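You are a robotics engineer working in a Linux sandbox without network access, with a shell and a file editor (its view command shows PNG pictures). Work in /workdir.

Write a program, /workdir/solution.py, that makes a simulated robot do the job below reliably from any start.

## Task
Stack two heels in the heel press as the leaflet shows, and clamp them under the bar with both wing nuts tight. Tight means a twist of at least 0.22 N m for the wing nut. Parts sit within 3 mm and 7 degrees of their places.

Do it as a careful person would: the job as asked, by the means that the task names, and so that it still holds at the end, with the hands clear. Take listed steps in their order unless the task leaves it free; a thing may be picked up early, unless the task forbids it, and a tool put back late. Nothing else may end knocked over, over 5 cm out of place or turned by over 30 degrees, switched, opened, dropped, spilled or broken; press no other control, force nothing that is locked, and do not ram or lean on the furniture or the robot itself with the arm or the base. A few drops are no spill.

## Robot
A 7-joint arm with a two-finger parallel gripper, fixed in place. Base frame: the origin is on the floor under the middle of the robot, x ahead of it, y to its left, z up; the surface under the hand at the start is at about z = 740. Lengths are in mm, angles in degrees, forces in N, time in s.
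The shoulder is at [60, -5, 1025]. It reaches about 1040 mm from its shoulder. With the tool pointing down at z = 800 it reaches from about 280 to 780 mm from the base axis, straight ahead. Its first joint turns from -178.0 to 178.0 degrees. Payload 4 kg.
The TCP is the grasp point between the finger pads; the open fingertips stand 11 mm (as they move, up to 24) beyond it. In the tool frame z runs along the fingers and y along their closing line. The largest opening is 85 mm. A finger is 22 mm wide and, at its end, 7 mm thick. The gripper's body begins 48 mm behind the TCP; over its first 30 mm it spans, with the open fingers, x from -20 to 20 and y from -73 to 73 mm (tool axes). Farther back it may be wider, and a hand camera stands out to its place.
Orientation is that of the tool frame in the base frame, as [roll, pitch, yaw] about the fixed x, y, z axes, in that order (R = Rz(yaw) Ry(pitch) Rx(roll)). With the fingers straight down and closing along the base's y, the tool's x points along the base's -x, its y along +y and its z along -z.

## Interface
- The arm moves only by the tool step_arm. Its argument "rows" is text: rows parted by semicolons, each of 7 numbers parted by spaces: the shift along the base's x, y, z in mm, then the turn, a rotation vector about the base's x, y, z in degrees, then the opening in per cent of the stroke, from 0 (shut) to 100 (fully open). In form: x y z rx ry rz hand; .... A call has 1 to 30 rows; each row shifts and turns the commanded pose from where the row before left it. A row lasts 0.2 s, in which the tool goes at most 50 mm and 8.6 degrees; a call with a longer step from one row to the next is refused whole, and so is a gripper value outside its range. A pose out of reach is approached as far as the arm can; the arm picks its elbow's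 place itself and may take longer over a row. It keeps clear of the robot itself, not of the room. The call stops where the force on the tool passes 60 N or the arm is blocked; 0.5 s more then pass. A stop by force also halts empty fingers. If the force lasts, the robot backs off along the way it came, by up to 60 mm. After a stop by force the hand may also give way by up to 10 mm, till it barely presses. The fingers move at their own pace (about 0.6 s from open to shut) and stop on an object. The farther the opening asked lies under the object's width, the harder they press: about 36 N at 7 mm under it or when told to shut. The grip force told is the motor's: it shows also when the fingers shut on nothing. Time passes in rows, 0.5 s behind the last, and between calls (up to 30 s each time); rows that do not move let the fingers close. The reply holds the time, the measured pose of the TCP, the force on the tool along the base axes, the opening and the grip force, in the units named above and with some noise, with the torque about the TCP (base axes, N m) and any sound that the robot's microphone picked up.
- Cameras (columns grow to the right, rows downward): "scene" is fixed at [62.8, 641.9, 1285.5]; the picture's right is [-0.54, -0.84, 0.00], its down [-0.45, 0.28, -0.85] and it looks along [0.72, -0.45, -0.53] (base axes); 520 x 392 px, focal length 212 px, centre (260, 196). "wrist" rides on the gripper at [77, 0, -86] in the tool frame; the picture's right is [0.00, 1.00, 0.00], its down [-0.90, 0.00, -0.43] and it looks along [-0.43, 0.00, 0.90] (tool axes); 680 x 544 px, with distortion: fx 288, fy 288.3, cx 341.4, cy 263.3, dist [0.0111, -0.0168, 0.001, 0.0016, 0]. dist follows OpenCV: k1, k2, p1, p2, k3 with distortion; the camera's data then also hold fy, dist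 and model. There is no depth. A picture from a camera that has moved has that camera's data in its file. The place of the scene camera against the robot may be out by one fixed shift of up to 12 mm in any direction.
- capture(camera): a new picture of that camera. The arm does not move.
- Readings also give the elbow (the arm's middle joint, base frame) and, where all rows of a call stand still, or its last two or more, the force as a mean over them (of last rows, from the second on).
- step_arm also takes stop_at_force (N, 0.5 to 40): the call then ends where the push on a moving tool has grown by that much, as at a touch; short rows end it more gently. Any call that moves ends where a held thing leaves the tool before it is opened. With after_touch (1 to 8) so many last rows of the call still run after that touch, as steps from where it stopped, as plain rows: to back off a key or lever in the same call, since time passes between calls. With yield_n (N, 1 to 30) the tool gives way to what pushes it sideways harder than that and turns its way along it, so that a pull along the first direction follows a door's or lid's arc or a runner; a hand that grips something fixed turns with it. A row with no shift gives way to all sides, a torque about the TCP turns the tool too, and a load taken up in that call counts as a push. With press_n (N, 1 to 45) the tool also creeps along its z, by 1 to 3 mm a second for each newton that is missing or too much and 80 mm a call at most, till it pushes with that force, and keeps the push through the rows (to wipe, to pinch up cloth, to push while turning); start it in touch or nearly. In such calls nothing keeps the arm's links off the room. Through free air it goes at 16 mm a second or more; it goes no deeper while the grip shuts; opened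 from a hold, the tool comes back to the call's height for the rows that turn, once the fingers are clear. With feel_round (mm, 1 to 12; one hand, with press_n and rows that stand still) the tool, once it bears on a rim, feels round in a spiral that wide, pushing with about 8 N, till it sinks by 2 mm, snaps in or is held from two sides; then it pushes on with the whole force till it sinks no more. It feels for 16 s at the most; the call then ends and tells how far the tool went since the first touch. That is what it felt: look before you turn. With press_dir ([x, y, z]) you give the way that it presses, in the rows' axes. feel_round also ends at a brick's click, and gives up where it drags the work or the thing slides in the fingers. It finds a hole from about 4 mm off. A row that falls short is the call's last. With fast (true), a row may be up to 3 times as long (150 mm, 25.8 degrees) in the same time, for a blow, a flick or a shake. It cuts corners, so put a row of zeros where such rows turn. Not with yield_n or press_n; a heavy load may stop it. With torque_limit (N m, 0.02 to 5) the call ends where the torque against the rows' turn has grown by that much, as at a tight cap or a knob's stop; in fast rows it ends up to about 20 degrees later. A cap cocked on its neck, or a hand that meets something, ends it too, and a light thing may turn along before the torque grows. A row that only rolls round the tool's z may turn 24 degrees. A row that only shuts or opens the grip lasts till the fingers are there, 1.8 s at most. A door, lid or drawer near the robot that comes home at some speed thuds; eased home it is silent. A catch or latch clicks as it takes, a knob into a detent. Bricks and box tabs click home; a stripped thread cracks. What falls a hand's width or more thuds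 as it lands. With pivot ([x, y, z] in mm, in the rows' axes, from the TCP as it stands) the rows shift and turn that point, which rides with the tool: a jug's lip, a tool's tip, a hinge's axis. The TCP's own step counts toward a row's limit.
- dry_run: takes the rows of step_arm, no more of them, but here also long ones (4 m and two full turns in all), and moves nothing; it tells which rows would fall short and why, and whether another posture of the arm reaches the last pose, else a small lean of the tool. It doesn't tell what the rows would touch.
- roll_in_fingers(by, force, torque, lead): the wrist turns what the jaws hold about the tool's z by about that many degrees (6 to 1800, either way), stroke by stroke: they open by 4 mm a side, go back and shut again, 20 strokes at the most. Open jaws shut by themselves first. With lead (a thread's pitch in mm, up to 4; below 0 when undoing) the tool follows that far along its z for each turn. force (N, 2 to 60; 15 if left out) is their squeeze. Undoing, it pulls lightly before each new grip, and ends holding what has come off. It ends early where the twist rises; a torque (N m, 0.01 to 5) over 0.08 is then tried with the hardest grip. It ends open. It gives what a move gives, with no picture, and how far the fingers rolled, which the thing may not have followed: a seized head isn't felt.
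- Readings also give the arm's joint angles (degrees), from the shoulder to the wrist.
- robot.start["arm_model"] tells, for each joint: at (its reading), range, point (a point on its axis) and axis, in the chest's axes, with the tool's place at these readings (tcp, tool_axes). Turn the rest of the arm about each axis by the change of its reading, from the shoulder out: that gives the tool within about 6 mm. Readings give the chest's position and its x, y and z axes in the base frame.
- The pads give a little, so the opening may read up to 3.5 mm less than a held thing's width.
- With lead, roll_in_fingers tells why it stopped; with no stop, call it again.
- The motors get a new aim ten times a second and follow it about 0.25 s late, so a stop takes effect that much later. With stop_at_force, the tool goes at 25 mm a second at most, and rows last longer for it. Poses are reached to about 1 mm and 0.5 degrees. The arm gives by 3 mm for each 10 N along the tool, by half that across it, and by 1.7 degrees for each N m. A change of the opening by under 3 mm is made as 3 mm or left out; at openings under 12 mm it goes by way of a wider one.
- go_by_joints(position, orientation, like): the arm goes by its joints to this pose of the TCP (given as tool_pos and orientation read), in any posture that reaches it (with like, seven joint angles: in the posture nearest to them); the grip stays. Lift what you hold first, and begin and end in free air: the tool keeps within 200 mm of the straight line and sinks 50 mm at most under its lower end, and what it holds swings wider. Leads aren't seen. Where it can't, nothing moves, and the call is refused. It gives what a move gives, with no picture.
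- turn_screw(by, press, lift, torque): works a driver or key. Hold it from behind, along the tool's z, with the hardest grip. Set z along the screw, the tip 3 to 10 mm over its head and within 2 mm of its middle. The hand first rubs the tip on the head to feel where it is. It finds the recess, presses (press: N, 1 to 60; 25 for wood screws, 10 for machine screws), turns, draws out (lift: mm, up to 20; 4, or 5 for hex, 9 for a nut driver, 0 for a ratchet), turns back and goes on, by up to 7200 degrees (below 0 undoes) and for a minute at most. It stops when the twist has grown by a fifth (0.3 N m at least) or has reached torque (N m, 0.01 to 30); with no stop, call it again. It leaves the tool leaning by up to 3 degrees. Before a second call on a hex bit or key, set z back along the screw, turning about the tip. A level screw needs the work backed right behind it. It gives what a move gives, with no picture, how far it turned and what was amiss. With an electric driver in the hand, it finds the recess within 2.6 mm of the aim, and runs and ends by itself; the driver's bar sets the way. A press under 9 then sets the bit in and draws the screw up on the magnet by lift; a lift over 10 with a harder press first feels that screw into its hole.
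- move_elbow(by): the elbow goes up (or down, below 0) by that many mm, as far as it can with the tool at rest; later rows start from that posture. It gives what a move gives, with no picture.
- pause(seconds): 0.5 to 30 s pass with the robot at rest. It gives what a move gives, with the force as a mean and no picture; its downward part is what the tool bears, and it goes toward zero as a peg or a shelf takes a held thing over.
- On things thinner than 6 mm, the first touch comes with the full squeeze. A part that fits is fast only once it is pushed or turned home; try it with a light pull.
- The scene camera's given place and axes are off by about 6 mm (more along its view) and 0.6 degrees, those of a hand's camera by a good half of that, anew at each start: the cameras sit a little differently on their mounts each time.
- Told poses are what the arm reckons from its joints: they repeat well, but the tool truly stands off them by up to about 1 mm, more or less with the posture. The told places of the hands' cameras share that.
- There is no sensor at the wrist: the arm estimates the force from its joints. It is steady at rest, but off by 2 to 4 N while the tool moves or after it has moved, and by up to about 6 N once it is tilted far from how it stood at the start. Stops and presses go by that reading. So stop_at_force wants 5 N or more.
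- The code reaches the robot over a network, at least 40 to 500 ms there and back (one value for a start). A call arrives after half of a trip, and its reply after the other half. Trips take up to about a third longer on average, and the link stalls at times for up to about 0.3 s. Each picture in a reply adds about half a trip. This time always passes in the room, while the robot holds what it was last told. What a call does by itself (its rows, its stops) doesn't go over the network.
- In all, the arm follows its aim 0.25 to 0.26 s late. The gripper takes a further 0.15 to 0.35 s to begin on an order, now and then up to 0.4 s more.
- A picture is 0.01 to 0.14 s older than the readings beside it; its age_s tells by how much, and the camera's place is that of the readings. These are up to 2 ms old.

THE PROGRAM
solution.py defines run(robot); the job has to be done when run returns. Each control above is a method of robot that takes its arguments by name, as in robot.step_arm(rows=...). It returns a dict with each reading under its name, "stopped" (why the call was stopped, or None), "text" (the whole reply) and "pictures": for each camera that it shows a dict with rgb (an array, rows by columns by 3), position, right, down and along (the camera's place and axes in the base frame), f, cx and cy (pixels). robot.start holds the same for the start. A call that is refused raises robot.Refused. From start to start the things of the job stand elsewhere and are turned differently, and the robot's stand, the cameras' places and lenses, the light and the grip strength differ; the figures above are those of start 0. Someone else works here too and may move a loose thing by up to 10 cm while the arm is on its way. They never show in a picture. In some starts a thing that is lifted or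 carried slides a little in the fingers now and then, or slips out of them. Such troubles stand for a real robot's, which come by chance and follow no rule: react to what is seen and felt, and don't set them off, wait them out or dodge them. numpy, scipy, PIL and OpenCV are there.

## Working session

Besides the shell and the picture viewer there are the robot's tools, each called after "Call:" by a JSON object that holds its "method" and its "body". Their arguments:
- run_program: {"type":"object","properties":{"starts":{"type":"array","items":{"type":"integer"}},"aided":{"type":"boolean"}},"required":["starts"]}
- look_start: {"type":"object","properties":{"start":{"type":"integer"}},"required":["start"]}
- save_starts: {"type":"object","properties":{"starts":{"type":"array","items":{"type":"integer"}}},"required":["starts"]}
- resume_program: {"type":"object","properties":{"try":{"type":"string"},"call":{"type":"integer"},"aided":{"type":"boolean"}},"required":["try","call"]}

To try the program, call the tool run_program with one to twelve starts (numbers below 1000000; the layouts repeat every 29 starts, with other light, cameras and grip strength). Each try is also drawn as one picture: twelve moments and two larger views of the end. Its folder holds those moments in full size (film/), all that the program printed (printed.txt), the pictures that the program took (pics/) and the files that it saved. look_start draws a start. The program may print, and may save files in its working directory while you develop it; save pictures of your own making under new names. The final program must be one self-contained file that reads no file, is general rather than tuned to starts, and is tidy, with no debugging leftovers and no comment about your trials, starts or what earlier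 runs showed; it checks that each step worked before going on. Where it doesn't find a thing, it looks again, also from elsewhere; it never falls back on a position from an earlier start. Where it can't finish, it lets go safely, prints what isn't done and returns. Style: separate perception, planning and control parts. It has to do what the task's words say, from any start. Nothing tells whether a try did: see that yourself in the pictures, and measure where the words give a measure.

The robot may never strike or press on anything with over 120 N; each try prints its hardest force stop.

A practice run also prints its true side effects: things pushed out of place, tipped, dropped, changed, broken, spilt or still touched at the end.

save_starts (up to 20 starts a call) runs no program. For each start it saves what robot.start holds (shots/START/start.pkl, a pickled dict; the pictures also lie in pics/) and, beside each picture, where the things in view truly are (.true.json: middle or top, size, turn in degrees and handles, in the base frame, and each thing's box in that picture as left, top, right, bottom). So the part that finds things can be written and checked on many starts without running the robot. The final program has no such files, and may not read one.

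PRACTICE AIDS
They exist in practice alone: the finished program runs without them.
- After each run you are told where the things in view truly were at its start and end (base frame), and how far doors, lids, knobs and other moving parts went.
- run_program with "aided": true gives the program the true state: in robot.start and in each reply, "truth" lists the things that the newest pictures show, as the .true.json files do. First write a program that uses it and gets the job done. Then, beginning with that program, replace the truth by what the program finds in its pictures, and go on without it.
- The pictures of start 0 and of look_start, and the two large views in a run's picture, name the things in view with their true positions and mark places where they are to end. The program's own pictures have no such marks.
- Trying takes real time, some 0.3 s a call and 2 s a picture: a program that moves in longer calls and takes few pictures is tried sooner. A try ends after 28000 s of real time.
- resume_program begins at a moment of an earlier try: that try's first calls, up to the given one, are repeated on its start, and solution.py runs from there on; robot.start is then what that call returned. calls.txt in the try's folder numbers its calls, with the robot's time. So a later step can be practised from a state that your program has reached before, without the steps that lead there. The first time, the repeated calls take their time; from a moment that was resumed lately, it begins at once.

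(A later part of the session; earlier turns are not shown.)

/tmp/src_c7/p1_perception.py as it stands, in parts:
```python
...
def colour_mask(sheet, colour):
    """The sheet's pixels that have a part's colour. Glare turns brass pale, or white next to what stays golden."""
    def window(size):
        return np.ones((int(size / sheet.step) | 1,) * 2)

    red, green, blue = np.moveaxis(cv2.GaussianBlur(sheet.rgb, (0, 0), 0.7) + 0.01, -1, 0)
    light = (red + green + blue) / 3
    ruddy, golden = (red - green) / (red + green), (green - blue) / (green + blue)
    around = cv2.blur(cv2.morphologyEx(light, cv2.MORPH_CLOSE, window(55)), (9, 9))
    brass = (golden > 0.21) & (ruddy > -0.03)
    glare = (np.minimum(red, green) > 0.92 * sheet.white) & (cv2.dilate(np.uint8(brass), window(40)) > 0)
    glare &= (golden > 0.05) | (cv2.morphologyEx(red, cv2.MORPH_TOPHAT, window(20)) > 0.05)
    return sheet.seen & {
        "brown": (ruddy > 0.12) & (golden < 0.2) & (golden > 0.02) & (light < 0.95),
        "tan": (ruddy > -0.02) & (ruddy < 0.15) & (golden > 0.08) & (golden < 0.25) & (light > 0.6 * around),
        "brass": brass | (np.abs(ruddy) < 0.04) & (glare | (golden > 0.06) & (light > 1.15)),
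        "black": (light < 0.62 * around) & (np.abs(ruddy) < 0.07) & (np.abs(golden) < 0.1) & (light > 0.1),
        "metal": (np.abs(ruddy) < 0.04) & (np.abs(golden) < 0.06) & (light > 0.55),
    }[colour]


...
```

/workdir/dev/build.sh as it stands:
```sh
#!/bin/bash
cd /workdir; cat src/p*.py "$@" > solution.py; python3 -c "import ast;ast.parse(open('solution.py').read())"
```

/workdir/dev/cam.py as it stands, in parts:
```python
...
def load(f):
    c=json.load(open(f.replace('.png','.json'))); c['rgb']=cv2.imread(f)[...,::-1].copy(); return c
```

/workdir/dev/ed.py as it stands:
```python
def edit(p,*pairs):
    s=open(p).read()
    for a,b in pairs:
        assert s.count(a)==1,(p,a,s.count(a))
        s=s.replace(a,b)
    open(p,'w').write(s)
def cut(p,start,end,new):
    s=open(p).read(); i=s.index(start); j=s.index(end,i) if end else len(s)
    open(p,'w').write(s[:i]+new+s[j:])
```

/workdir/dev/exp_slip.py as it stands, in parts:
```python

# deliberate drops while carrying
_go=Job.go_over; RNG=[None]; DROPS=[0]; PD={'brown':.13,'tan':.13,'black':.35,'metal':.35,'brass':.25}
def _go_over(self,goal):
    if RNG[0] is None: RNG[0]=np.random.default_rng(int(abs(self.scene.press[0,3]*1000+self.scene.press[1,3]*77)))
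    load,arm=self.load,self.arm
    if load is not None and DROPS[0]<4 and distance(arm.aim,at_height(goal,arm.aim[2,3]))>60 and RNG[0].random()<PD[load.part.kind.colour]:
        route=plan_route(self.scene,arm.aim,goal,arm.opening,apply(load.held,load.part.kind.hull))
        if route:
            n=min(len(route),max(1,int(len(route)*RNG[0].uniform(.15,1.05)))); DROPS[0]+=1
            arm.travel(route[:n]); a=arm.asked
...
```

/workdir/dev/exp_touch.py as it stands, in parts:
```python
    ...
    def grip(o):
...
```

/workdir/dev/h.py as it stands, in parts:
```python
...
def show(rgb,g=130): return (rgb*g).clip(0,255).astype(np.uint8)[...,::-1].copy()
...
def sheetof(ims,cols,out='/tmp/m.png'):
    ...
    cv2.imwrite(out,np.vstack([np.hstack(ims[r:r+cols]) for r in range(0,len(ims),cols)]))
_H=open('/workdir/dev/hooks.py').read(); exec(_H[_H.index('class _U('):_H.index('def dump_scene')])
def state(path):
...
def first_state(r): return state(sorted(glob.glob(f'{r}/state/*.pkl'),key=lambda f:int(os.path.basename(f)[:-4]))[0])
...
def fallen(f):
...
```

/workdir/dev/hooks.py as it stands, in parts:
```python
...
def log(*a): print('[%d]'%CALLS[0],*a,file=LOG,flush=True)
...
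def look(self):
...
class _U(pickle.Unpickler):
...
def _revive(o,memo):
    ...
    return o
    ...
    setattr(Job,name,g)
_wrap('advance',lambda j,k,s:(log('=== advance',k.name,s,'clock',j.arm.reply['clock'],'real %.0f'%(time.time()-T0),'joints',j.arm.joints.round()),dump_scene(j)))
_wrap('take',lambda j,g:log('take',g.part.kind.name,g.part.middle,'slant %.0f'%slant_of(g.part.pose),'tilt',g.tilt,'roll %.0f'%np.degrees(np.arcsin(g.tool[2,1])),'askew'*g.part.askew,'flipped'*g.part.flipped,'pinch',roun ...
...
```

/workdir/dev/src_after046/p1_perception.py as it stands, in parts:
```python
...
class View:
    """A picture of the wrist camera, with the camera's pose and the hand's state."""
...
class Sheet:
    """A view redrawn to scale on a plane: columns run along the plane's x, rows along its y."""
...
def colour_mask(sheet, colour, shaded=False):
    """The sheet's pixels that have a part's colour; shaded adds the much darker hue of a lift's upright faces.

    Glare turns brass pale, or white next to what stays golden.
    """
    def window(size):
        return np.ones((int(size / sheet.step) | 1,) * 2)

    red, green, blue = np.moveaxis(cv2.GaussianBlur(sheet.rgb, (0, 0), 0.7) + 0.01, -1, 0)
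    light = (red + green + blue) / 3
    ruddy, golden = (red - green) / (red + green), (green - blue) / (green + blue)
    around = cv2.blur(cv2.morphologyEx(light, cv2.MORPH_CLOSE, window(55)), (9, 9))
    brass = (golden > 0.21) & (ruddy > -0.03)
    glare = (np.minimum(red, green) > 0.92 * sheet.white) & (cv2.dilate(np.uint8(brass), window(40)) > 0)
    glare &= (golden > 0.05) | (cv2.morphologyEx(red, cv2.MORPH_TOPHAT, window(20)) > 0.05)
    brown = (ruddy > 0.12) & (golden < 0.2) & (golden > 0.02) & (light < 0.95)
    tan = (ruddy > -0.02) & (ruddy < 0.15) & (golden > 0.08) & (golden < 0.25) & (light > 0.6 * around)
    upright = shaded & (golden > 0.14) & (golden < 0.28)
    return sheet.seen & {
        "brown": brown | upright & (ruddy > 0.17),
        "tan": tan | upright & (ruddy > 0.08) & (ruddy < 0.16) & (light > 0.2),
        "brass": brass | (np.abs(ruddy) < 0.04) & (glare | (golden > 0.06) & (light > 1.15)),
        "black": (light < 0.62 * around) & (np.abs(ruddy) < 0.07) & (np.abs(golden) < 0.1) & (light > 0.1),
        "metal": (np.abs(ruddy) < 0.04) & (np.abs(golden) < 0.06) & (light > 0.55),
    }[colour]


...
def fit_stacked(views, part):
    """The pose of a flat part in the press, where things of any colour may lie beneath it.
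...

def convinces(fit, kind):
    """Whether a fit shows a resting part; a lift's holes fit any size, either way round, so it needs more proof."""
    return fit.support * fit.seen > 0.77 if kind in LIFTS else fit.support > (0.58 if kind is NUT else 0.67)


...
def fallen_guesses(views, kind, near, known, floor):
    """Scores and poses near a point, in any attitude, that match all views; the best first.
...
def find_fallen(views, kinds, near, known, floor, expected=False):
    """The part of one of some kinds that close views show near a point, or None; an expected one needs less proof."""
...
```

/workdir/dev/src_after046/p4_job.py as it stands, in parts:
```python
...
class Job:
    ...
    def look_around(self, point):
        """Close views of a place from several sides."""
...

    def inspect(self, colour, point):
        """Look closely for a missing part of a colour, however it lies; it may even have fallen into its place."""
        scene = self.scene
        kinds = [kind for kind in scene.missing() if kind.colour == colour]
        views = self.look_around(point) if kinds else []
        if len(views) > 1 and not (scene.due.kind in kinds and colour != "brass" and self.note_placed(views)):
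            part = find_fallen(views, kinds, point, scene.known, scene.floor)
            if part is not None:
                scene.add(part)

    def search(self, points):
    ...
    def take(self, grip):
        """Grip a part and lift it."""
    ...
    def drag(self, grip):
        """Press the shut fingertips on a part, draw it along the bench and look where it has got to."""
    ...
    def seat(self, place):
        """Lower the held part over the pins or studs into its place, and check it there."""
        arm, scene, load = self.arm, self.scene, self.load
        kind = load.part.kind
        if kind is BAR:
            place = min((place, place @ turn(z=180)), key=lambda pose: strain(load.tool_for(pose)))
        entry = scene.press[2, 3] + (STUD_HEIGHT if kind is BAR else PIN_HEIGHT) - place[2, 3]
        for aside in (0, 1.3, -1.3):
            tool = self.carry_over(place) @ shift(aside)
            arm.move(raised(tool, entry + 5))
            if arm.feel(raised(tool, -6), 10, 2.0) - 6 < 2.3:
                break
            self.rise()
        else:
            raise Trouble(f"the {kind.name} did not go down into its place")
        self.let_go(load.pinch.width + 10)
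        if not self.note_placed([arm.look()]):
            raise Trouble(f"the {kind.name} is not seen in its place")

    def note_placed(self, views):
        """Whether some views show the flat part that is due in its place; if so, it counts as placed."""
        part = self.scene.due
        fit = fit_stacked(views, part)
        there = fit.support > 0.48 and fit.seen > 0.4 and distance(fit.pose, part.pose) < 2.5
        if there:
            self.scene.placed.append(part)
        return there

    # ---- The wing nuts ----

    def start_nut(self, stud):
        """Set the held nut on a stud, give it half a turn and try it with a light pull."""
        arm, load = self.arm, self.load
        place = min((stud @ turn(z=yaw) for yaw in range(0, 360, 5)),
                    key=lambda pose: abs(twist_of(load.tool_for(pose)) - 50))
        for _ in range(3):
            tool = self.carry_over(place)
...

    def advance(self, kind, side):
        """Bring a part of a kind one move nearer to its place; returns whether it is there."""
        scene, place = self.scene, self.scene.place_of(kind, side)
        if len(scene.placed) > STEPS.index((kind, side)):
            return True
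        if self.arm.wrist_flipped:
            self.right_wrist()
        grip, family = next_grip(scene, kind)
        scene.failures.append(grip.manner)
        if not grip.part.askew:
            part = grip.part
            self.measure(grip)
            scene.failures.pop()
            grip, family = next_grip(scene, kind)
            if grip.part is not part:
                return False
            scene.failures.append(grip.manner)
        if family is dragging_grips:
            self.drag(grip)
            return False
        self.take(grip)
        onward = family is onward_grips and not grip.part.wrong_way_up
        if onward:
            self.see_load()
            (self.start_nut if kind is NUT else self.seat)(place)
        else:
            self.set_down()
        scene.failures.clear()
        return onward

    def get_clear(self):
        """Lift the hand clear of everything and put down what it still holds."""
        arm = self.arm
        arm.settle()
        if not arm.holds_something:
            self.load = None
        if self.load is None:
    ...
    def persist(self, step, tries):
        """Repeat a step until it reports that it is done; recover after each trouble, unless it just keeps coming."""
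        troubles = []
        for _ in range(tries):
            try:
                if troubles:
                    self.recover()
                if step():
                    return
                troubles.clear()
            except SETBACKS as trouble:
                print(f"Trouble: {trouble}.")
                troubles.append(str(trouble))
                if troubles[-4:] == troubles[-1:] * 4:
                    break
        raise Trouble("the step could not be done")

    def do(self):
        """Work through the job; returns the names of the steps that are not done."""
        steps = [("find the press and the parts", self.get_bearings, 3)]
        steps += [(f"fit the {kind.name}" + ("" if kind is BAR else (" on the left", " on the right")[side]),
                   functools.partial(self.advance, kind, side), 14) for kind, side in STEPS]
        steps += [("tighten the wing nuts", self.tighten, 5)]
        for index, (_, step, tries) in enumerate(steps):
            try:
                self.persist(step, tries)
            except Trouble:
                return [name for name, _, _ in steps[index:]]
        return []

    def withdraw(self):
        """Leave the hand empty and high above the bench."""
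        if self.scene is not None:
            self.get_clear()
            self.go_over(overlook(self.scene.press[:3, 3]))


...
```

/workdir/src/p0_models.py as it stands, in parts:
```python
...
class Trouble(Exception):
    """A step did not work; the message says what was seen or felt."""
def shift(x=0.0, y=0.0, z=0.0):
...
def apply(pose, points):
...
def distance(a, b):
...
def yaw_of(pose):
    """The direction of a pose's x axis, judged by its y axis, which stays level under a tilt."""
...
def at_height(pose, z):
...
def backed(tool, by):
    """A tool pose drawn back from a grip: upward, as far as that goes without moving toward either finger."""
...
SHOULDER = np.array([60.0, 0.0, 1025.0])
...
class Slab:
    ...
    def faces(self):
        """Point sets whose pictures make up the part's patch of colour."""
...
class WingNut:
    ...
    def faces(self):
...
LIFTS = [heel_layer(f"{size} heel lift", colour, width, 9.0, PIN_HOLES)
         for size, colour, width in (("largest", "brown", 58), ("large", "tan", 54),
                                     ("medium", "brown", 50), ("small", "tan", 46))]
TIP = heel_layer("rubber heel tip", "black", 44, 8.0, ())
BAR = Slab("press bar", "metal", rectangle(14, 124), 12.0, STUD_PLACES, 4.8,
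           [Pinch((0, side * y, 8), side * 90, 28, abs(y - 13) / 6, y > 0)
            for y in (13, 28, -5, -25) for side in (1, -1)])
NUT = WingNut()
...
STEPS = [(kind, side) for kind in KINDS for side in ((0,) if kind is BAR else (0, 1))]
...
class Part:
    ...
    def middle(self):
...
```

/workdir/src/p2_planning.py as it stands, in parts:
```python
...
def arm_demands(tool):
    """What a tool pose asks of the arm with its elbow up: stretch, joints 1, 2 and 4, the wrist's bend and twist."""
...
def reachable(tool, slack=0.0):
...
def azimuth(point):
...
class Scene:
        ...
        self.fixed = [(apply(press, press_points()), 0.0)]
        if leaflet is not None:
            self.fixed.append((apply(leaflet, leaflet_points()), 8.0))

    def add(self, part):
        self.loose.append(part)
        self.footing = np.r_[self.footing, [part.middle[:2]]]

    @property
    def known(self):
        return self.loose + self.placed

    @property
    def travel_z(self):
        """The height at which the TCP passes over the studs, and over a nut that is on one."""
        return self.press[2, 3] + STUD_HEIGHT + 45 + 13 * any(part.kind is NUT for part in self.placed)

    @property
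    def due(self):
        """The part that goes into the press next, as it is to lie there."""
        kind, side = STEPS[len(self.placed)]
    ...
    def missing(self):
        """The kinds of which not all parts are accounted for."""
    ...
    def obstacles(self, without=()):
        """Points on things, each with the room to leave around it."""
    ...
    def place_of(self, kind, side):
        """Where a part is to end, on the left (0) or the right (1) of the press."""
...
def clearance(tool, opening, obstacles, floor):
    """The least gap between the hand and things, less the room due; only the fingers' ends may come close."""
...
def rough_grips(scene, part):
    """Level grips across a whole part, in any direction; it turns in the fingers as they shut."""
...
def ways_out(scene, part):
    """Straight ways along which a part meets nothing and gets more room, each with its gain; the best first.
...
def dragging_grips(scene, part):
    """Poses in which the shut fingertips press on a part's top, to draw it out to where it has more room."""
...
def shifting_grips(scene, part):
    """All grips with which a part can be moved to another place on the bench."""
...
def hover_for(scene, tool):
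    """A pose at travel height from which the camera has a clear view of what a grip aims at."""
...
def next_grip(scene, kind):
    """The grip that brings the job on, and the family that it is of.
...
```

```bash
cd /workdir; cat > /tmp/e.py <<'E'
exec(open('/workdir/dev/ed.py').read())
edit('/workdir/src/p1_perception.py',
('''def convinces(fit, kind):''','''def is_in_place(views, part):
    fit = fit_stacked(views, part)
    return fit.support > 0.48 and fit.seen > 0.4 and distance(fit.pose, part.pose) < 2.5


def convinces(fit, kind):'''))
edit('/workdir/src/p2_planning.py',
('''    @property
    def due(self):
        """The part that goes into the press next, as it is to lie there."""
        kind, side = STEPS[len(self.placed)]
''','''    def is_done(self, kind, side):
        return any(part.kind is kind and distance(part.pose, self.place_of(kind, side)) < 40 for part in self.placed)

    @property
    def due(self):
        """The part that goes into the press next, as it is to lie there."""
        kind, side = next(step for step in STEPS if not self.is_done(*step))
'''))
P='/workdir/src/p4_job.py'
edit(P,
('''        if len(views) > 1 and not (scene.due.kind in kinds and colour != "brass" and self.note_placed(views)):
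            part = find_fallen(views, kinds, point, scene.known, scene.floor)
            if part is not None:
                scene.add(part)
''','''        if len(views) < 2:
            return
        if scene.due.kind in kinds and scene.due.kind is not NUT and is_in_place(views, scene.due):
            scene.placed.append(scene.due)
            return
        part = find_fallen(views, kinds, point, scene.known, scene.floor)
        if part is not None:
            scene.add(part)
'''),
('''        if not self.note_placed([arm.look()]):
            raise Trouble(f"the {kind.name} is not seen in its place")
''','''        if not is_in_place([arm.look()], scene.due):
            raise Trouble(f"the {kind.name} is not seen in its place")
        scene.placed.append(scene.due)
'''),
('''    def advance(self, kind, side):
        """Bring a part of a kind one move nearer to its place; returns whether it is there."""
        scene, place = self.scene, self.scene.place_of(kind, side)
        if len(scene.placed) > STEPS.index((kind, side)):
            return True
''','''    def advance(self, kind, place):
        """Bring a part of a kind one move nearer to its place."""
        scene = self.scene
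'''),
('''        grip, family = next_grip(scene, kind)
        scene.failures.append(grip.manner)
        if not grip.part.askew:
''','''        grip, family = next_grip(scene, kind)
        if kind is BAR and family is onward_grips:
            self.check_heels()
        scene.failures.append(grip.manner)
        if not grip.part.askew:
'''),
('''            if grip.part is not part:
                return False
''','''            if grip.part is not part:
                return
'''),
('''            self.drag(grip)
            return False
        self.take(grip)
        onward = family is onward_grips and not grip.part.wrong_way_up
        if onward:
''','''            self.drag(grip)
            return
        self.take(grip)
        if family is onward_grips and not grip.part.wrong_way_up:
'''),
('''        scene.failures.clear()
        return onward
''','''        scene.failures.clear()

    def work_toward(self, kind, side):
        """Make the next move on the way to one of the leaflet's steps; returns whether that step is done."""
        scene = self.scene
        if not scene.is_done(kind, side):
            self.advance(scene.due.kind, scene.due.pose)
        return scene.is_done(kind, side)
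'''),
("if troubles[-4:] == troubles[-1:] * 4:","if troubles[-6:] == troubles[-1:] * 6:"))
cut(P,"    def note_placed(self, views):","    # ---- The wing nuts ----",'''    def check_heels(self):
        """Before the bar covers them, see that both tips are still on their pins."""
        scene = self.scene
        views = self.look_around(scene.press[:3, 3])
        for part in [part for part in scene.placed if part.kind is TIP]:
            if views and not is_in_place(views, part):
                scene.placed.remove(part)
        if TIP in scene.missing():
            raise Trouble("a heel tip is no longer in its place")

''')
cut(P,"        steps = [(\"find the press and the parts\"","    def withdraw(self):",'''        try:
            self.persist(self.get_bearings, 3)
            for step in STEPS:
                self.persist(functools.partial(self.work_toward, *step), 24)
            self.persist(self.tighten, 5)
        except Trouble:
            return [f"fit the {kind.name}" + ("" if kind is BAR else (" on the left", " on the right")[side])
                    for kind, side in STEPS if self.scene is None or not self.scene.is_done(kind, side)
                    ] + ["tighten the wing nuts"]
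        return []

''')
edit('/workdir/dev/hooks.py',("log('=== advance',k.name,s,","log('=== advance',k.name,len(j.scene.placed),"))
E
python3 /tmp/e.py; grep -n "def do" -A16 src/p4_job.py; grep -n "def check_heels" -A14 src/p4_job.py | tail -6
cat > /tmp/a.py <<'E'
exec(open('/workdir/dev/h.py').read())
ims=[]
for r,n,near in (('047_start177',234,(578,5,800)),('046_start181',272,None),('046_start181',393,None)):
    sc=first_state('runs/'+r)[0]['scene']; d=fallen(f'runs/{r}/fits/{n:03d}_fallen.pk'); near=np.array(near or sc.place_of(TIP,1)[:3,3],float)
    known=[p for p in d['known'] if not (p.kind is TIP and np.linalg.norm(p.middle-near)<30)]
    print([is_in_place(d['V'],Part(TIP,sc.place_of(TIP,s))) for s in (0,1)])
    g=fallen_guesses(d['V'],TIP,near,known,d['floor']); print(r,n,[(round(s,2),apply(p,TIP.middle)) for s,p in g[:2]]); p=find_fallen(d['V'],[TIP],near,known,d['floor']); print(p and p.middle)
    for v in d['V'][:2]:
        s=Sheet(v,shift(*near),90,90,1.25); m=colour_mask(s,'black',True); c=s.rgb[68:76,68:76].mean((0,1)); print(c)
        ims+=[cv2.resize(show(s.rgb,200),(290,290)),cv2.cvtColor(cv2.resize(np.uint8(m)*255,(290,290),interpolation=0),cv2.COLOR_GRAY2BGR)]
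sheetof(ims,4)
E
python3 /tmp/a.py
```

```text
508:    def do(self):
509-        """Work through the job; returns the names of the steps that are not done."""
510-        try:
511-            self.persist(self.get_bearings, 3)
512-            for step in STEPS:
513-                self.persist(functools.partial(self.work_toward, *step), 24)
514-            self.persist(self.tighten, 5)
515-        except Trouble:
516-            return [f"fit the {kind.name}" + ("" if kind is BAR else (" on the left", " on the right")[side])
517-                    for kind, side in STEPS if self.scene is None or not self.scene.is_done(kind, side)
518-                    ] + ["tighten the wing nuts"]
519-        return []
520-
521-    def withdraw(self):
522-        """Leave the hand empty and high above the bench."""
523-        if self.scene is not None:
524-            self.get_clear()
356-
357-    # ---- The wing nuts ----
358-
359-    def start_nut(self, stud):
360-        """Set the held nut on a stud, give it half a turn and try it with a light pull."""
361-        arm, load = self.arm, self.load
[False, True]
047_start177 234 [(np.float64(0.47), array([577.58,   3.74, 800.93])), (np.float64(0.46), array([576.86,   3.91, 801.09]))]
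[577.59   3.26 800.77]
[0.31 0.3  0.31]
[0.42 0.42 0.44]
[True, True]
046_start181 272 [(np.float64(0.33), array([ 617.04, -101.45,  781.44])), (np.float64(0.32), array([ 619.43, -102.87,  775.55]))]
None
[0.47 0.47 0.48]
[0.51 0.5  0.53]
[True, True]
046_start181 393 [(np.float64(0.31), array([618.59, -95.61, 777.38])), (np.float64(0.29), array([619.82, -97.04, 775.82]))]
None
[0.45 0.44 0.46]
[0.45 0.44 0.45]
```

View /tmp/m.png

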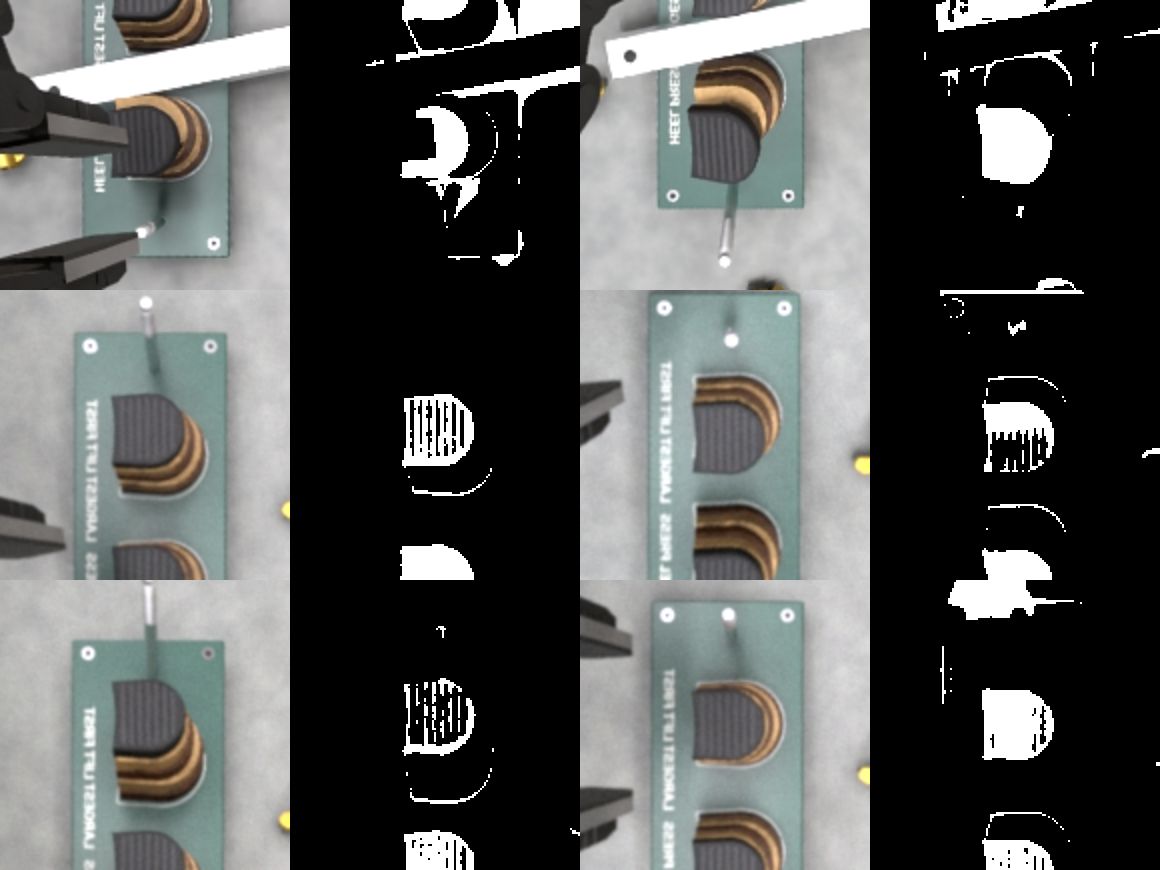

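```bash
cd /workdir; cp src/p1_perception.py /tmp/p1_old.py; cat > /tmp/e.py <<'E'
exec(open('/workdir/dev/ed.py').read())
edit('/workdir/src/p1_perception.py',
('''    """The sheet's pixels that have a part's colour; shaded adds the much darker hue of a lift's upright faces.

    Glare turns brass pale, or white next to what stays golden.
''','''    """The sheet's pixels that have a part's colour. Glare turns brass pale, or white next to what stays golden.

    For a fallen part, shaded adds the much darker hue of a lift's upright faces, and rubber over a dark ground.
'''),
('''    return sheet.seen & {''','''    dark = light < 0.62 * np.maximum(around, 0.9 * shaded)
    return sheet.seen & {'''),
('''"black": (light < 0.62 * around) & (np.abs''','''"black": dark & (np.abs'''))
E
python3 /tmp/e.py
cat > dev/t_tipfall.py <<'E'
exec(open('/workdir/dev/h.py').read())
fs=sorted(glob.glob('runs/04[2-7]*/fits/*_fallen.pk')); n=0
for f in fs:
    d=_revive(_U(open(f,'rb')).load(),{})
    if d['kinds'][0] is not TIP: continue
    n+=1
    if n%2!=int(sys.argv[1]): continue
    V=[View(*v) for v in d['views']]; p=find_fallen(V,[TIP],d['near'],d['known'],d['floor']); o=d['part']
    same=(p is None and o is None) or (p and o and np.linalg.norm(p.middle-o.middle)<2 and p.flipped==o.flipped)
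    print('same' if same else 'DIFF',f[5:-10].replace('/fits',''),o and o.middle,p and p.middle,flush=True)
E
(timeout 560 python3 dev/t_tipfall.py 0 > /tmp/n0.txt 2>&1 &  timeout 560 python3 dev/t_tipfall.py 1 > /tmp/n1.txt 2>&1; wait); cat /tmp/n0.txt /tmp/n1.txt | grep -c "same.*None None";  cat /tmp/n0.txt /tmp/n1.txt | grep -c "same.*\]"; cat /tmp/n0.txt /tmp/n1.txt | grep -v "^same" | sort
```

```text
53
27
DIFF 046_start181/272 None [629.53 -96.17 795.47]
```

```bash
cd /workdir; awk 'length>120' src/*.py; dev/build.sh dev/hooks.py dev/exp_slip.py; rm -rf dev/src_after046; cp -r src dev/src_after047
```

```text
(no output)
```

Call:
{"method": "run_program", "body": {"starts": [177,176,180,182,185,191,193,204]}}

```text
start 177: the program ran to its end; ended at 1507 s after 611 calls; force stops 0; side effects: none; picture: runs/048_start177/film.png
truly, at the start (base frame, mm): largest heel lift middle [498.0, 337.0, 744.0], turned 72.0 degrees; large heel lift middle [435.0, -140.0, 744.0], turned -24.0 degrees; medium heel lift middle [621.0, 249.0, 744.0], turned 141.0 degrees; small heel lift middle [514.0, -373.0, 744.0], turned 42.0 degrees; rubber heel tip middle [488.0, 231.0, 744.0], turned 141.0 degrees; largest heel lift middle [603.0, -337.0, 744.0], turned -119.0 degrees; large heel lift middle [532.0, 155.0, 744.0], turned 2.0 degrees; medium heel lift middle [436.0, -398.0, 744.0], turned 81.0 degrees; small heel lift middle [427.0, -62.0, 744.0], turned -102.0 degrees; rubber heel tip middle [582.0, -451.0, 744.0], turned 157.0 degrees; press bar middle [670.0, -102.0, 746.0], turned 90.0 degrees; wing nut middle [608.0, 168.0, 748.0], turned -139.0 degrees; wing nut middle [460.0, 7.0, 748.0], turned -14.0 degrees; heel leaflet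 middle [836.0, -115.0, 873.0], turned -85.0 degrees
truly, at the end (base frame, mm): largest heel lift middle [587.0, -97.0, 760.0], turned -89.0 degrees; large heel lift middle [585.0, -5.0, 769.0], turned -90.0 degrees; medium heel lift middle [582.0, -5.0, 778.0], turned -90.0 degrees; small heel lift middle [580.0, -5.0, 787.0], turned -90.0 degrees; rubber heel tip middle [579.0, -97.0, 795.0], turned -90.0 degrees; largest heel lift middle [587.0, -5.0, 760.0], turned -90.0 degrees; large heel lift middle [585.0, -97.0, 769.0], turned -90.0 degrees; medium heel lift middle [582.0, -97.0, 778.0], turned -90.0 degrees; small heel lift middle [580.0, -96.0, 787.0], turned -90.0 degrees; rubber heel tip middle [579.0, -5.0, 795.0], turned -90.0 degrees; press bar middle [579.0, -50.0, 805.0], turned 90.0 degrees; wing nut middle [580.0, -158.0, 822.0], turned -172.0 degrees; wing nut middle [580.0, 58.0, 822.0], turned 150.0 degrees; heel leaflet middle [836.0, -115.0, 873.0], turned -85.0 degrees
Trouble: dev drop.
Trouble: dev drop.
Trouble: dev drop.
Trouble: dev drop.
Both heels are clamped, and both wing nuts are tight.

start 176: the program ran to its end; ended at 1649 s after 716 calls; force stops 0; side effects: none; picture: runs/048_start176/film.png
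truly, at the start (base frame, mm): largest heel lift middle [316.0, 514.0, 744.0], turned -70.0 degrees; large heel lift middle [547.0, 168.0, 744.0], turned 21.0 degrees; medium heel lift middle [283.0, 621.0, 744.0], turned 11.0 degrees; small heel lift middle [480.0, 96.0, 744.0], turned -176.0 degrees; rubber heel tip middle [194.0, 486.0, 744.0], turned -90.0 degrees; largest heel lift middle [725.0, 166.0, 744.0], turned -22.0 degrees; large heel lift middle [211.0, 718.0, 744.0], turned 162.0 degrees; medium heel lift middle [334.0, 262.0, 744.0], turned 169.0 degrees; small heel lift middle [67.0, 545.0, 744.0], turned 10.0 degrees; rubber heel tip middle [686.0, 53.0, 744.0], turned 142.0 degrees; press bar middle [355.0, 337.0, 746.0], turned -45.0 degrees; wing nut middle [567.0, 347.0, 748.0], turned 143.0 degrees; wing nut middle [501.0, 464.0, 748.0], turned -150.0 degrees
truly, at the end (base frame, mm): largest heel lift middle [418.0, 412.0, 760.0], turned -45.0 degrees; large heel lift middle [416.0, 410.0, 769.0], turned -45.0 degrees; medium heel lift middle [415.0, 409.0, 778.0], turned -45.0 degrees; small heel lift middle [478.0, 342.0, 787.0], turned -45.0 degrees; rubber heel tip middle [412.0, 406.0, 795.0], turned -45.0 degrees; largest heel lift middle [483.0, 347.0, 760.0], turned -45.0 degrees; large heel lift middle [481.0, 346.0, 769.0], turned -45.0 degrees; medium heel lift middle [479.0, 344.0, 778.0], turned -45.0 degrees; small heel lift middle [413.0, 408.0, 787.0], turned -45.0 degrees; rubber heel tip middle [477.0, 341.0, 795.0], turned -45.0 degrees; press bar middle [445.0, 375.0, 805.0], turned -45.0 degrees; wing nut middle [369.0, 451.0, 822.0], turned -171.0 degrees; wing nut middle [522.0, 298.0, 822.0], turned -153.0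 degrees; heel leaflet middle [665.0, 494.0, 873.0], turned -44.0 degrees
Trouble: dev drop.
Trouble: dev drop.
Trouble: the medium heel lift has slid in the fingers.
Trouble: dev drop.
Trouble: the arm did not get through (stopped in row 11: the held thing left the tool; the commanded pose is now the measured one).
Trouble: the arm did not get through (stopped in row 12: the held thing left the tool; the commanded pose is now the measured one).
Trouble: the rubber heel tip has slid in the fingers.
Trouble: the arm did not get through (stopped in row 9: the held thing left the tool; the commanded pose is now the measured one).
Trouble: the arm did not get through (stopped in row 7: the held thing left the tool; the commanded pose is now the measured one).
Both heels are clamped, and both wing nuts are tight.

start 180: the program ran to its end; ended at 1700 s after 685 calls; force stops 0; side effects: none; picture: runs/048_start180/film.png
truly, at the start (base frame, mm): largest heel lift middle [697.0, 206.0, 744.0], turned -93.0 degrees; large heel lift middle [752.0, -236.0, 744.0], turned 35.0 degrees; medium heel lift middle [574.0, 372.0, 744.0], turned -20.0 degrees; small heel lift middle [648.0, -197.0, 744.0], turned 97.0 degrees; rubber heel tip middle [703.0, 295.0, 744.0], turned 58.0 degrees; largest heel lift middle [651.0, -295.0, 744.0], turned -111.0 degrees; large heel lift middle [825.0, 211.0, 744.0], turned 71.0 degrees; medium heel lift middle [557.0, -359.0, 744.0], turned -5.0 degrees; small heel lift middle [615.0, 262.0, 744.0], turned 173.0 degrees; rubber heel tip middle [756.0, -324.0, 744.0], turned 11.0 degrees; press bar middle [541.0, 23.0, 746.0], turned 84.0 degrees; wing nut middle [493.0, 201.0, 748.0], turned 153.0 degrees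; wing nut middle [749.0, 48.0, 748.0], turned 93.0 degrees
truly, at the end (base frame, mm): largest heel lift middle [687.0, 46.0, 760.0], turned -91.0 degrees; large heel lift middle [685.0, 46.0, 769.0], turned -90.0 degrees; medium heel lift middle [683.0, 46.0, 778.0], turned -90.0 degrees; small heel lift middle [681.0, -47.0, 787.0], turned -90.0 degrees; rubber heel tip middle [679.0, 46.0, 795.0], turned -90.0 degrees; largest heel lift middle [687.0, -46.0, 760.0], turned -90.0 degrees; large heel lift middle [685.0, -47.0, 769.0], turned -90.0 degrees; medium heel lift middle [683.0, -47.0, 778.0], turned -89.0 degrees; small heel lift middle [680.0, 46.0, 787.0], turned -90.0 degrees; rubber heel tip middle [679.0, -46.0, 795.0], turned -89.0 degrees; press bar middle [679.0, -1.0, 805.0], turned 90.0 degrees; wing nut middle [680.0, 108.0, 822.0], turned 140.0 degrees; wing nut middle [680.0, -108.0, 822.0], turned 176.0 degrees; heel leaflet middle [955.0, -78.0, 873.0], turned -97.0 degrees
Trouble: dev drop.
Trouble: the fingers did not shut on the large heel lift as they should.
Trouble: dev drop.
Trouble: dev drop.
Trouble: dev drop.
Both heels are clamped, and both wing nuts are tight.

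start 182: the program ran to its end; ended at 1324 s after 583 calls; force stops 0; side effects: none; picture: runs/048_start182/film.png
truly, at the start (base frame, mm): largest heel lift middle [426.0, 263.0, 744.0], turned -110.0 degrees; large heel lift middle [450.0, -172.0, 744.0], turned 87.0 degrees; medium heel lift middle [356.0, 408.0, 744.0], turned -104.0 degrees; small heel lift middle [612.0, -33.0, 744.0], turned 92.0 degrees; rubber heel tip middle [505.0, 304.0, 744.0], turned 84.0 degrees; largest heel lift middle [577.0, -190.0, 744.0], turned -88.0 degrees; large heel lift middle [542.0, 470.0, 744.0], turned 55.0 degrees; medium heel lift middle [510.0, -92.0, 744.0], turned 117.0 degrees; small heel lift middle [473.0, 376.0, 744.0], turned -169.0 degrees; rubber heel tip middle [681.0, -286.0, 744.0], turned 71.0 degrees; press bar middle [414.0, 56.0, 746.0], turned -87.0 degrees; wing nut middle [578.0, 385.0, 748.0], turned -175.0 degrees; wing nut middle [502.0, -286.0, 748.0], turned 88.0 degrees; heel leaflet middle [792.0, 58.0, 873.0], turned -79.0 degrees
truly, at the end (base frame, mm): largest heel lift middle [536.0, 146.0, 760.0], turned -90.0 degrees; large heel lift middle [535.0, 146.0, 769.0], turned -90.0 degrees; medium heel lift middle [533.0, 146.0, 778.0], turned -90.0 degrees; small heel lift middle [530.0, 54.0, 787.0], turned -90.0 degrees; rubber heel tip middle [529.0, 54.0, 795.0], turned -90.0 degrees; largest heel lift middle [537.0, 54.0, 760.0], turned -90.0 degrees; large heel lift middle [535.0, 54.0, 769.0], turned -90.0 degrees; medium heel lift middle [533.0, 54.0, 778.0], turned -90.0 degrees; small heel lift middle [530.0, 146.0, 787.0], turned -90.0 degrees; rubber heel tip middle [529.0, 146.0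, 795.0], turned -90.0 degrees; press bar middle [529.0, 100.0, 805.0], turned -90.0 degrees; wing nut middle [530.0, 208.0, 822.0], turned 115.0 degrees; wing nut middle [530.0, -8.0, 822.0], turned -159.0 degrees; heel leaflet middle [792.0, 58.0, 873.0], turned -79.0 degrees
Trouble: the fingers did not shut on the large heel lift as they should.
Trouble: dev drop.
Trouble: dev drop.
Trouble: dev drop.
Both heels are clamped, and both wing nuts are tight.

start 185: the program ran to its end; ended at 1411 s after 624 calls; force stops 0; side effects: none; picture: runs/048_start185/film.png
truly, at the start (base frame, mm): largest heel lift middle [643.0, 488.0, 744.0], turned 11.0 degrees; large heel lift middle [637.0, -99.0, 744.0], turned 80.0 degrees; medium heel lift middle [717.0, 345.0, 744.0], turned 70.0 degrees; small heel lift middle [467.0, 2.0, 744.0], turned -18.0 degrees; rubber heel tip middle [500.0, 313.0, 744.0], turned -174.0 degrees; largest heel lift middle [803.0, -132.0, 744.0], turned -49.0 degrees; large heel lift middle [588.0, 386.0, 744.0], turned -94.0 degrees; medium heel lift middle [716.0, 84.0, 744.0], turned 81.0 degrees; small heel lift middle [492.0, 462.0, 744.0], turned -127.0 degrees; rubber heel tip middle [512.0, -128.0, 744.0], turned 61.0 degrees; press bar middle [543.0, 106.0, 746.0], turned -94.0 degrees; wing nut middle [643.0, 300.0, 748.0], turned 86.0 degrees; wing nut middle [726.0, 215.0, 748.0], turned 141.0 degrees
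truly, at the end (base frame, mm): largest heel lift middle [636.0, 54.0, 760.0], turned -90.0 degrees; large heel lift middle [635.0, 146.0, 769.0], turned -91.0 degrees; medium heel lift middle [632.0, 146.0, 778.0], turned -90.0 degrees; small heel lift middle [631.0, 54.0, 787.0], turned -90.0 degrees; rubber heel tip middle [629.0, 146.0, 795.0], turned -90.0 degrees; largest heel lift middle [636.0, 145.0, 760.0], turned -90.0 degrees; large heel lift middle [635.0, 54.0, 769.0], turned -90.0 degrees; medium heel lift middle [633.0, 54.0, 778.0], turned -90.0 degrees; small heel lift middle [631.0, 147.0, 787.0], turned -90.0 degrees; rubber heel tip middle [630.0, 54.0, 795.0], turned -90.0 degrees; press bar middle [630.0, 99.0, 805.0], turned 90.0 degrees; wing nut middle [630.0, 208.0, 822.0], turned -138.0 degrees; wing nut middle [630.0, -8.0, 822.0], turned 164.0 degrees; heel leaflet middle [895.0, 207.0, 873.0], turned -81.0 degrees
Trouble: dev drop.
Trouble: dev drop.
Trouble: dev drop.
Both heels are clamped, and both wing nuts are tight.

start 191: the program ran to its end; ended at 363 s after 148 calls; force stops 0; side effects: none; picture: runs/048_start191/film.png
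truly, at the start (base frame, mm): largest heel lift middle [539.0, 264.0, 744.0], turned 106.0 degrees; large heel lift middle [667.0, -343.0, 744.0], turned -176.0 degrees; medium heel lift middle [887.0, 222.0, 744.0], turned 31.0 degrees; small heel lift middle [481.0, -90.0, 744.0], turned 147.0 degrees; rubber heel tip middle [659.0, 284.0, 744.0], turned 121.0 degrees; largest heel lift middle [694.0, -213.0, 744.0], turned -72.0 degrees; large heel lift middle [773.0, 228.0, 744.0], turned 8.0 degrees; medium heel lift middle [526.0, -216.0, 744.0], turned 154.0 degrees; small heel lift middle [608.0, 395.0, 744.0], turned 44.0 degrees; rubber heel tip middle [648.0, -135.0, 744.0], turned 96.0 degrees; press bar middle [547.0, 50.0, 746.0], turned -90.0 degrees; wing nut middle [606.0, 40.0, 748.0], turned -45.0 degrees; wing nut middle [761.0, 146.0, 748.0], turned -81.0 degrees
truly, at the end (base frame, mm): largest heel lift middle [687.0, 4.0, 760.0], turned -90.0 degrees; large heel lift middle [685.0, 96.0, 769.0], turned -90.0 degrees; medium heel lift middle [887.0, 222.0, 744.0], turned 31.0 degrees; small heel lift middle [481.0, -90.0, 744.0], turned 147.0 degrees; rubber heel tip middle [659.0, 284.0, 744.0], turned 121.0 degrees; largest heel lift middle [687.0, 95.0, 760.0], turned -90.0 degrees; large heel lift middle [684.0, 3.0, 769.0], turned -90.0 degrees; medium heel lift middle [683.0, 96.0, 778.0], turned -90.0 degrees; small heel lift middle [608.0, 395.0, 744.0], turned 44.0 degrees; rubber heel tip middle [648.0, -135.0, 744.0], turned 96.0 degrees; press bar middle [547.0, 50.0, 746.0], turned -90.0 degrees; wing nut middle [606.0, 40.0, 748.0], turned -45.0 degrees; wing nut middle [761.0, 146.0, 748.0], turned -81.0 degrees; heel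 leaflet middle [936.0, -66.0, 873.0], turned -76.0 degrees
Trouble: the fingers did not shut on the largest heel lift as they should.
Trouble: the fingers have no room at the medium heel lift.
Trouble: the fingers have no room at the medium heel lift.
Trouble: the fingers have no room at the medium heel lift.
Trouble: the fingers have no room at the medium heel lift.
Trouble: the fingers have no room at the medium heel lift.
Trouble: the fingers have no room at the medium heel lift.
Not done: fit the medium heel lift on the right; fit the small heel lift on the left; fit the small heel lift on the right; fit the rubber heel tip on the left; fit the rubber heel tip on the right; fit the press bar; fit the wing nut on the left; fit the wing nut on the right; tighten the wing nuts.

start 193: the program ran to its end; ended at 1366 s after 558 calls; force stops 0; side effects: none; picture: runs/048_start193/film.png
truly, at the start (base frame, mm): largest heel lift middle [556.0, 500.0, 744.0], turned -13.0 degrees; large heel lift middle [469.0, -151.0, 744.0], turned -61.0 degrees; medium heel lift middle [657.0, 215.0, 744.0], turned -177.0 degrees; small heel lift middle [378.0, -198.0, 744.0], turned 17.0 degrees; rubber heel tip middle [416.0, 216.0, 744.0], turned -117.0 degrees; largest heel lift middle [642.0, -210.0, 744.0], turned -104.0 degrees; large heel lift middle [385.0, 304.0, 744.0], turned -167.0 degrees; medium heel lift middle [612.0, -112.0, 744.0], turned -80.0 degrees; small heel lift middle [503.0, 307.0, 744.0], turned 111.0 degrees; rubber heel tip middle [795.0, -167.0, 744.0], turned 96.0 degrees; press bar middle [459.0, 38.0, 746.0], turned -77.0 degrees; wing nut middle [489.0, 392.0, 748.0], turned 78.0 degrees; wing nut middle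 [582.0, -304.0, 748.0], turned -94.0 degrees; heel leaflet middle [805.0, 108.0, 873.0], turned -88.0 degrees
truly, at the end (base frame, mm): largest heel lift middle [587.0, 54.0, 760.0], turned -90.0 degrees; large heel lift middle [585.0, 53.0, 769.0], turned -90.0 degrees; medium heel lift middle [583.0, 54.0, 778.0], turned -90.0 degrees; small heel lift middle [581.0, 54.0, 787.0], turned -90.0 degrees; rubber heel tip middle [580.0, 146.0, 795.0], turned -90.0 degrees; largest heel lift middle [587.0, 146.0, 760.0], turned -89.0 degrees; large heel lift middle [585.0, 145.0, 769.0], turned -90.0 degrees; medium heel lift middle [583.0, 146.0, 778.0], turned -90.0 degrees; small heel lift middle [581.0, 146.0, 787.0], turned -89.0 degrees; rubber heel tip middle [580.0, 54.0, 795.0], turned -90.0 degrees; press bar middle [580.0, 100.0, 805.0], turned 90.0 degrees; wing nut middle [580.0, 208.0, 822.0], turned -143.0 degrees; wing nut middle [580.0, -8.0, 822.0], turned 118.0 degrees; heel leaflet middle [805.0, 108.0, 873.0], turned -88.0 degrees
Trouble: dev drop.
Trouble: dev drop.
Both heels are clamped, and both wing nuts are tight.

start 204: the program ran to its end; ended at 1849 s after 811 calls; force stops 0; side effects: none; picture: runs/048_start204/film.png
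truly, at the start (base frame, mm): largest heel lift middle [395.0, 771.0, 744.0], turned -16.0 degrees; large heel lift middle [649.0, 20.0, 744.0], turned 80.0 degrees; medium heel lift middle [449.0, 674.0, 744.0], turned -28.0 degrees; small heel lift middle [733.0, 55.0, 744.0], turned -38.0 degrees; rubber heel tip middle [192.0, 548.0, 744.0], turned 26.0 degrees; largest heel lift middle [730.0, 204.0, 744.0], turned -42.0 degrees; large heel lift middle [348.0, 271.0, 744.0], turned 171.0 degrees; medium heel lift middle [495.0, 123.0, 744.0], turned 55.0 degrees; small heel lift middle [304.0, 509.0, 744.0], turned 94.0 degrees; rubber heel tip middle [668.0, 152.0, 744.0], turned 58.0 degrees; press bar middle [459.0, 268.0, 746.0], turned 134.0 degrees; wing nut middle [476.0, 553.0, 748.0], turned -52.0 degrees; wing nut middle [364.0, 410.0, 748.0], turned 164.0 degrees
truly, at the end (base frame, mm): largest heel lift middle [553.0, 348.0, 760.0], turned -45.0 degrees; large heel lift middle [552.0, 346.0, 769.0], turned -45.0 degrees; medium heel lift middle [551.0, 344.0, 778.0], turned -45.0 degrees; small heel lift middle [549.0, 343.0, 787.0], turned -46.0 degrees; rubber heel tip middle [483.0, 407.0, 795.0], turned -44.0 degrees; largest heel lift middle [489.0, 412.0, 760.0], turned -45.0 degrees; large heel lift middle [487.0, 411.0, 769.0], turned -45.0 degrees; medium heel lift middle [486.0, 410.0, 778.0], turned -45.0 degrees; small heel lift middle [484.0, 408.0, 787.0], turned -44.0 degrees; rubber heel tip middle [549.0, 342.0, 795.0], turned -45.0 degrees; press bar middle [516.0, 376.0, 805.0], turned 135.0 degrees; wing nut middle [440.0, 451.0, 822.0], turned 47.0 degrees; wing nut middle [593.0, 298.0, 822.0], turned 134.0 degrees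; heel leaflet middle [732.0, 549.0, 873.0], turned -54.0 degrees
Trouble: the arm did not get through (stopped in row 9: the held thing left the tool; the commanded pose is now the measured one).
Trouble: dev drop.
Trouble: dev drop.
Trouble: dev drop.
Trouble: the arm did not get through (stopped in row 10: the held thing left the tool; the commanded pose is now the measured one).
Trouble: dev drop.
Trouble: the arm did not get through (stopped in row 12: the held thing left the tool; the commanded pose is now the measured one).
Trouble: the arm did not get through (stopped in row 7: the held thing left the tool; the commanded pose is now the measured one).
Both heels are clamped, and both wing nuts are tight.
```

```bash
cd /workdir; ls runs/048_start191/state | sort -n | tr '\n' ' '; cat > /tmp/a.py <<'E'
exec(open('/workdir/dev/h.py').read())
fs=sorted(glob.glob('runs/048_start191/state/*.pkl'),key=lambda f:int(os.path.basename(f)[:-4]))
sc=state(fs[-1])[0]['scene']; part=[p for p in sc.loose if p.kind is LIFTS[2]][0]
print(part.middle,yaw_of(part.pose),azimuth(part.middle),np.linalg.norm(part.middle[:2]-SHOULDER[:2]),sc.leaflet[:3,3],yaw_of(sc.leaflet))
ob=scene_ob=sc.obstacles([part])
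for g in shifting_grips(sc,part):
    s,*_,b,t=arm_demands(g.tool)
    if s<735 and abs(t)<170: print(round(g.pinch.yaw),g.tilt,'span %.0f bend %.0f twist %.0f'%(s,b,t),reachable(g.tool),reachable(at_height(g.tool,sc.travel_z)),reachable(hover_for(sc,g.tool)),'clear %.1f'%min(clearance(backed(g.tool,u),o,ob,sc.floor) for u,o in ((0,g.pinch.width+5),(40,g.pinch.width+5))))
print(len(rough_grips(sc,part)),len(dragging_grips(sc,part)),len(ways_out(sc,part)))
E
python3 /tmp/a.py; cat dev/t_moved.py | head -40
```

```text
21.pkl 38.pkl 46.pkl 51.pkl 67.pkl 82.pkl 90.pkl 97.pkl 113.pkl 128.pkl 132.pkl 136.pkl 140.pkl 143.pkl 146.pkl [886.01 221.53 744.13] 120.30726199523038 15.013117228050657 855.2020037390421 [823.95 -15.75 740.  ] 14.095604584778501
90 -25 span 727 bend 58 twist -162 False False False clear -12.0
-90 25 span 727 bend 58 twist 18 False False True clear -12.0
-90 35 span 681 bend 32 twist 19 True True True clear -12.0
-90 45 span 640 bend 17 twist 21 True True True clear -12.0
228 35 span 695 bend 41 twist -33 True True True clear -12.0
228 45 span 660 bend 29 twist -35 True True True clear -12.0
1 0 25
exec(open('/workdir/dev/h.py').read())
from collections import Counter
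import copy
SC={}
for r in sorted(glob.glob('/workdir/runs/0[23][0-9]_*')):
    if int(r.split('/')[-1][:3])<27: 
        if int(r.split('/')[-1][:3])<26: continue
    fs=sorted(glob.glob(r+'/state/*.pkl'),key=lambda f:int(f.split('/')[-1][:-4]))
    if not fs: continue
    try: j,a=state(fs[0])
    except Exception as e: continue
    sc=j['scene']
    if len(sc.loose)==13: SC[int(r.split('start')[-1])%29]=sc
def fresh(i,n):
    o=SC[i]; sc=Scene(o.press,o.leaflet)
    for p in o.loose: sc.add(Part(p.kind,p.pose))
    for k,s in STEPS[:n]:
        sc.loose.remove([p for p in sc.loose if p.kind is k][0]); sc.placed.append(Part(k,sc.place_of(k,s)))
    return sc
def overlaps(sc,p,gap=1.0):
    hull=cv2.convexHull(np.float32(apply(p.pose,p.kind.hull)[:,:2]))
    o=np.concatenate([pts for pts,_ in sc.fixed]+[apply(q.pose,q.kind.shell) for q in sc.known if q is not p]); o=o[o[:,2]<sc.floor+22]
    o=o[np.linalg.norm(o[:,:2]-p.middle[:2],axis=1)<135]
    if sc.leaflet is not None:
        d,a,_=apply(inverse(sc.leaflet),apply(p.pose,p.kind.hull)).T
        if ((d>-gap)&(d<193)&(abs(a)<210+gap)).any(): return True
    return any(cv2.pointPolygonTest(hull,(float(x),float(y)),True)>-gap for x,y in o[:,:2])
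def describe(sc,p): return '%s press%s yaw%d leaf%s reach %d'%(p.kind.name,apply(inverse(sc.press),p.middle)[:2].round(),round(yaw_of(inverse(sc.press)@p.pose)),apply(inverse(sc.leaflet),p.middle)[:2].round(),np.linalg.norm(p.middle[:2]-SHOULDER[:2]))
def outcome(sc,p,depth=0):
    for q in sc.loose:
        if q is not p and q.kind is p.kind: sc.loose.remove(q); break
    plan=next_grip(sc,p.kind)
    if plan is None: return 'NONE'
    g,f=plan
    if f is dragging_grips:
        if depth>1: return 'drag NO-END'
        g.part.pose=shift(*g.way)@g.part.pose; sc.footing=np.r_[sc.footing,[g.part.middle[:2]]]; return 'drag>'+outcome(sc,p,depth+1)
    if f is onward_grips and not g.part.wrong_way_up: return 'direct'
    r=plan_set_down(sc,g.part,g.held,g.pinch.width,g.rest)
    return f.__name__+('' if g.part is p else '-other')+('' if r else ' NOSPOT')
```

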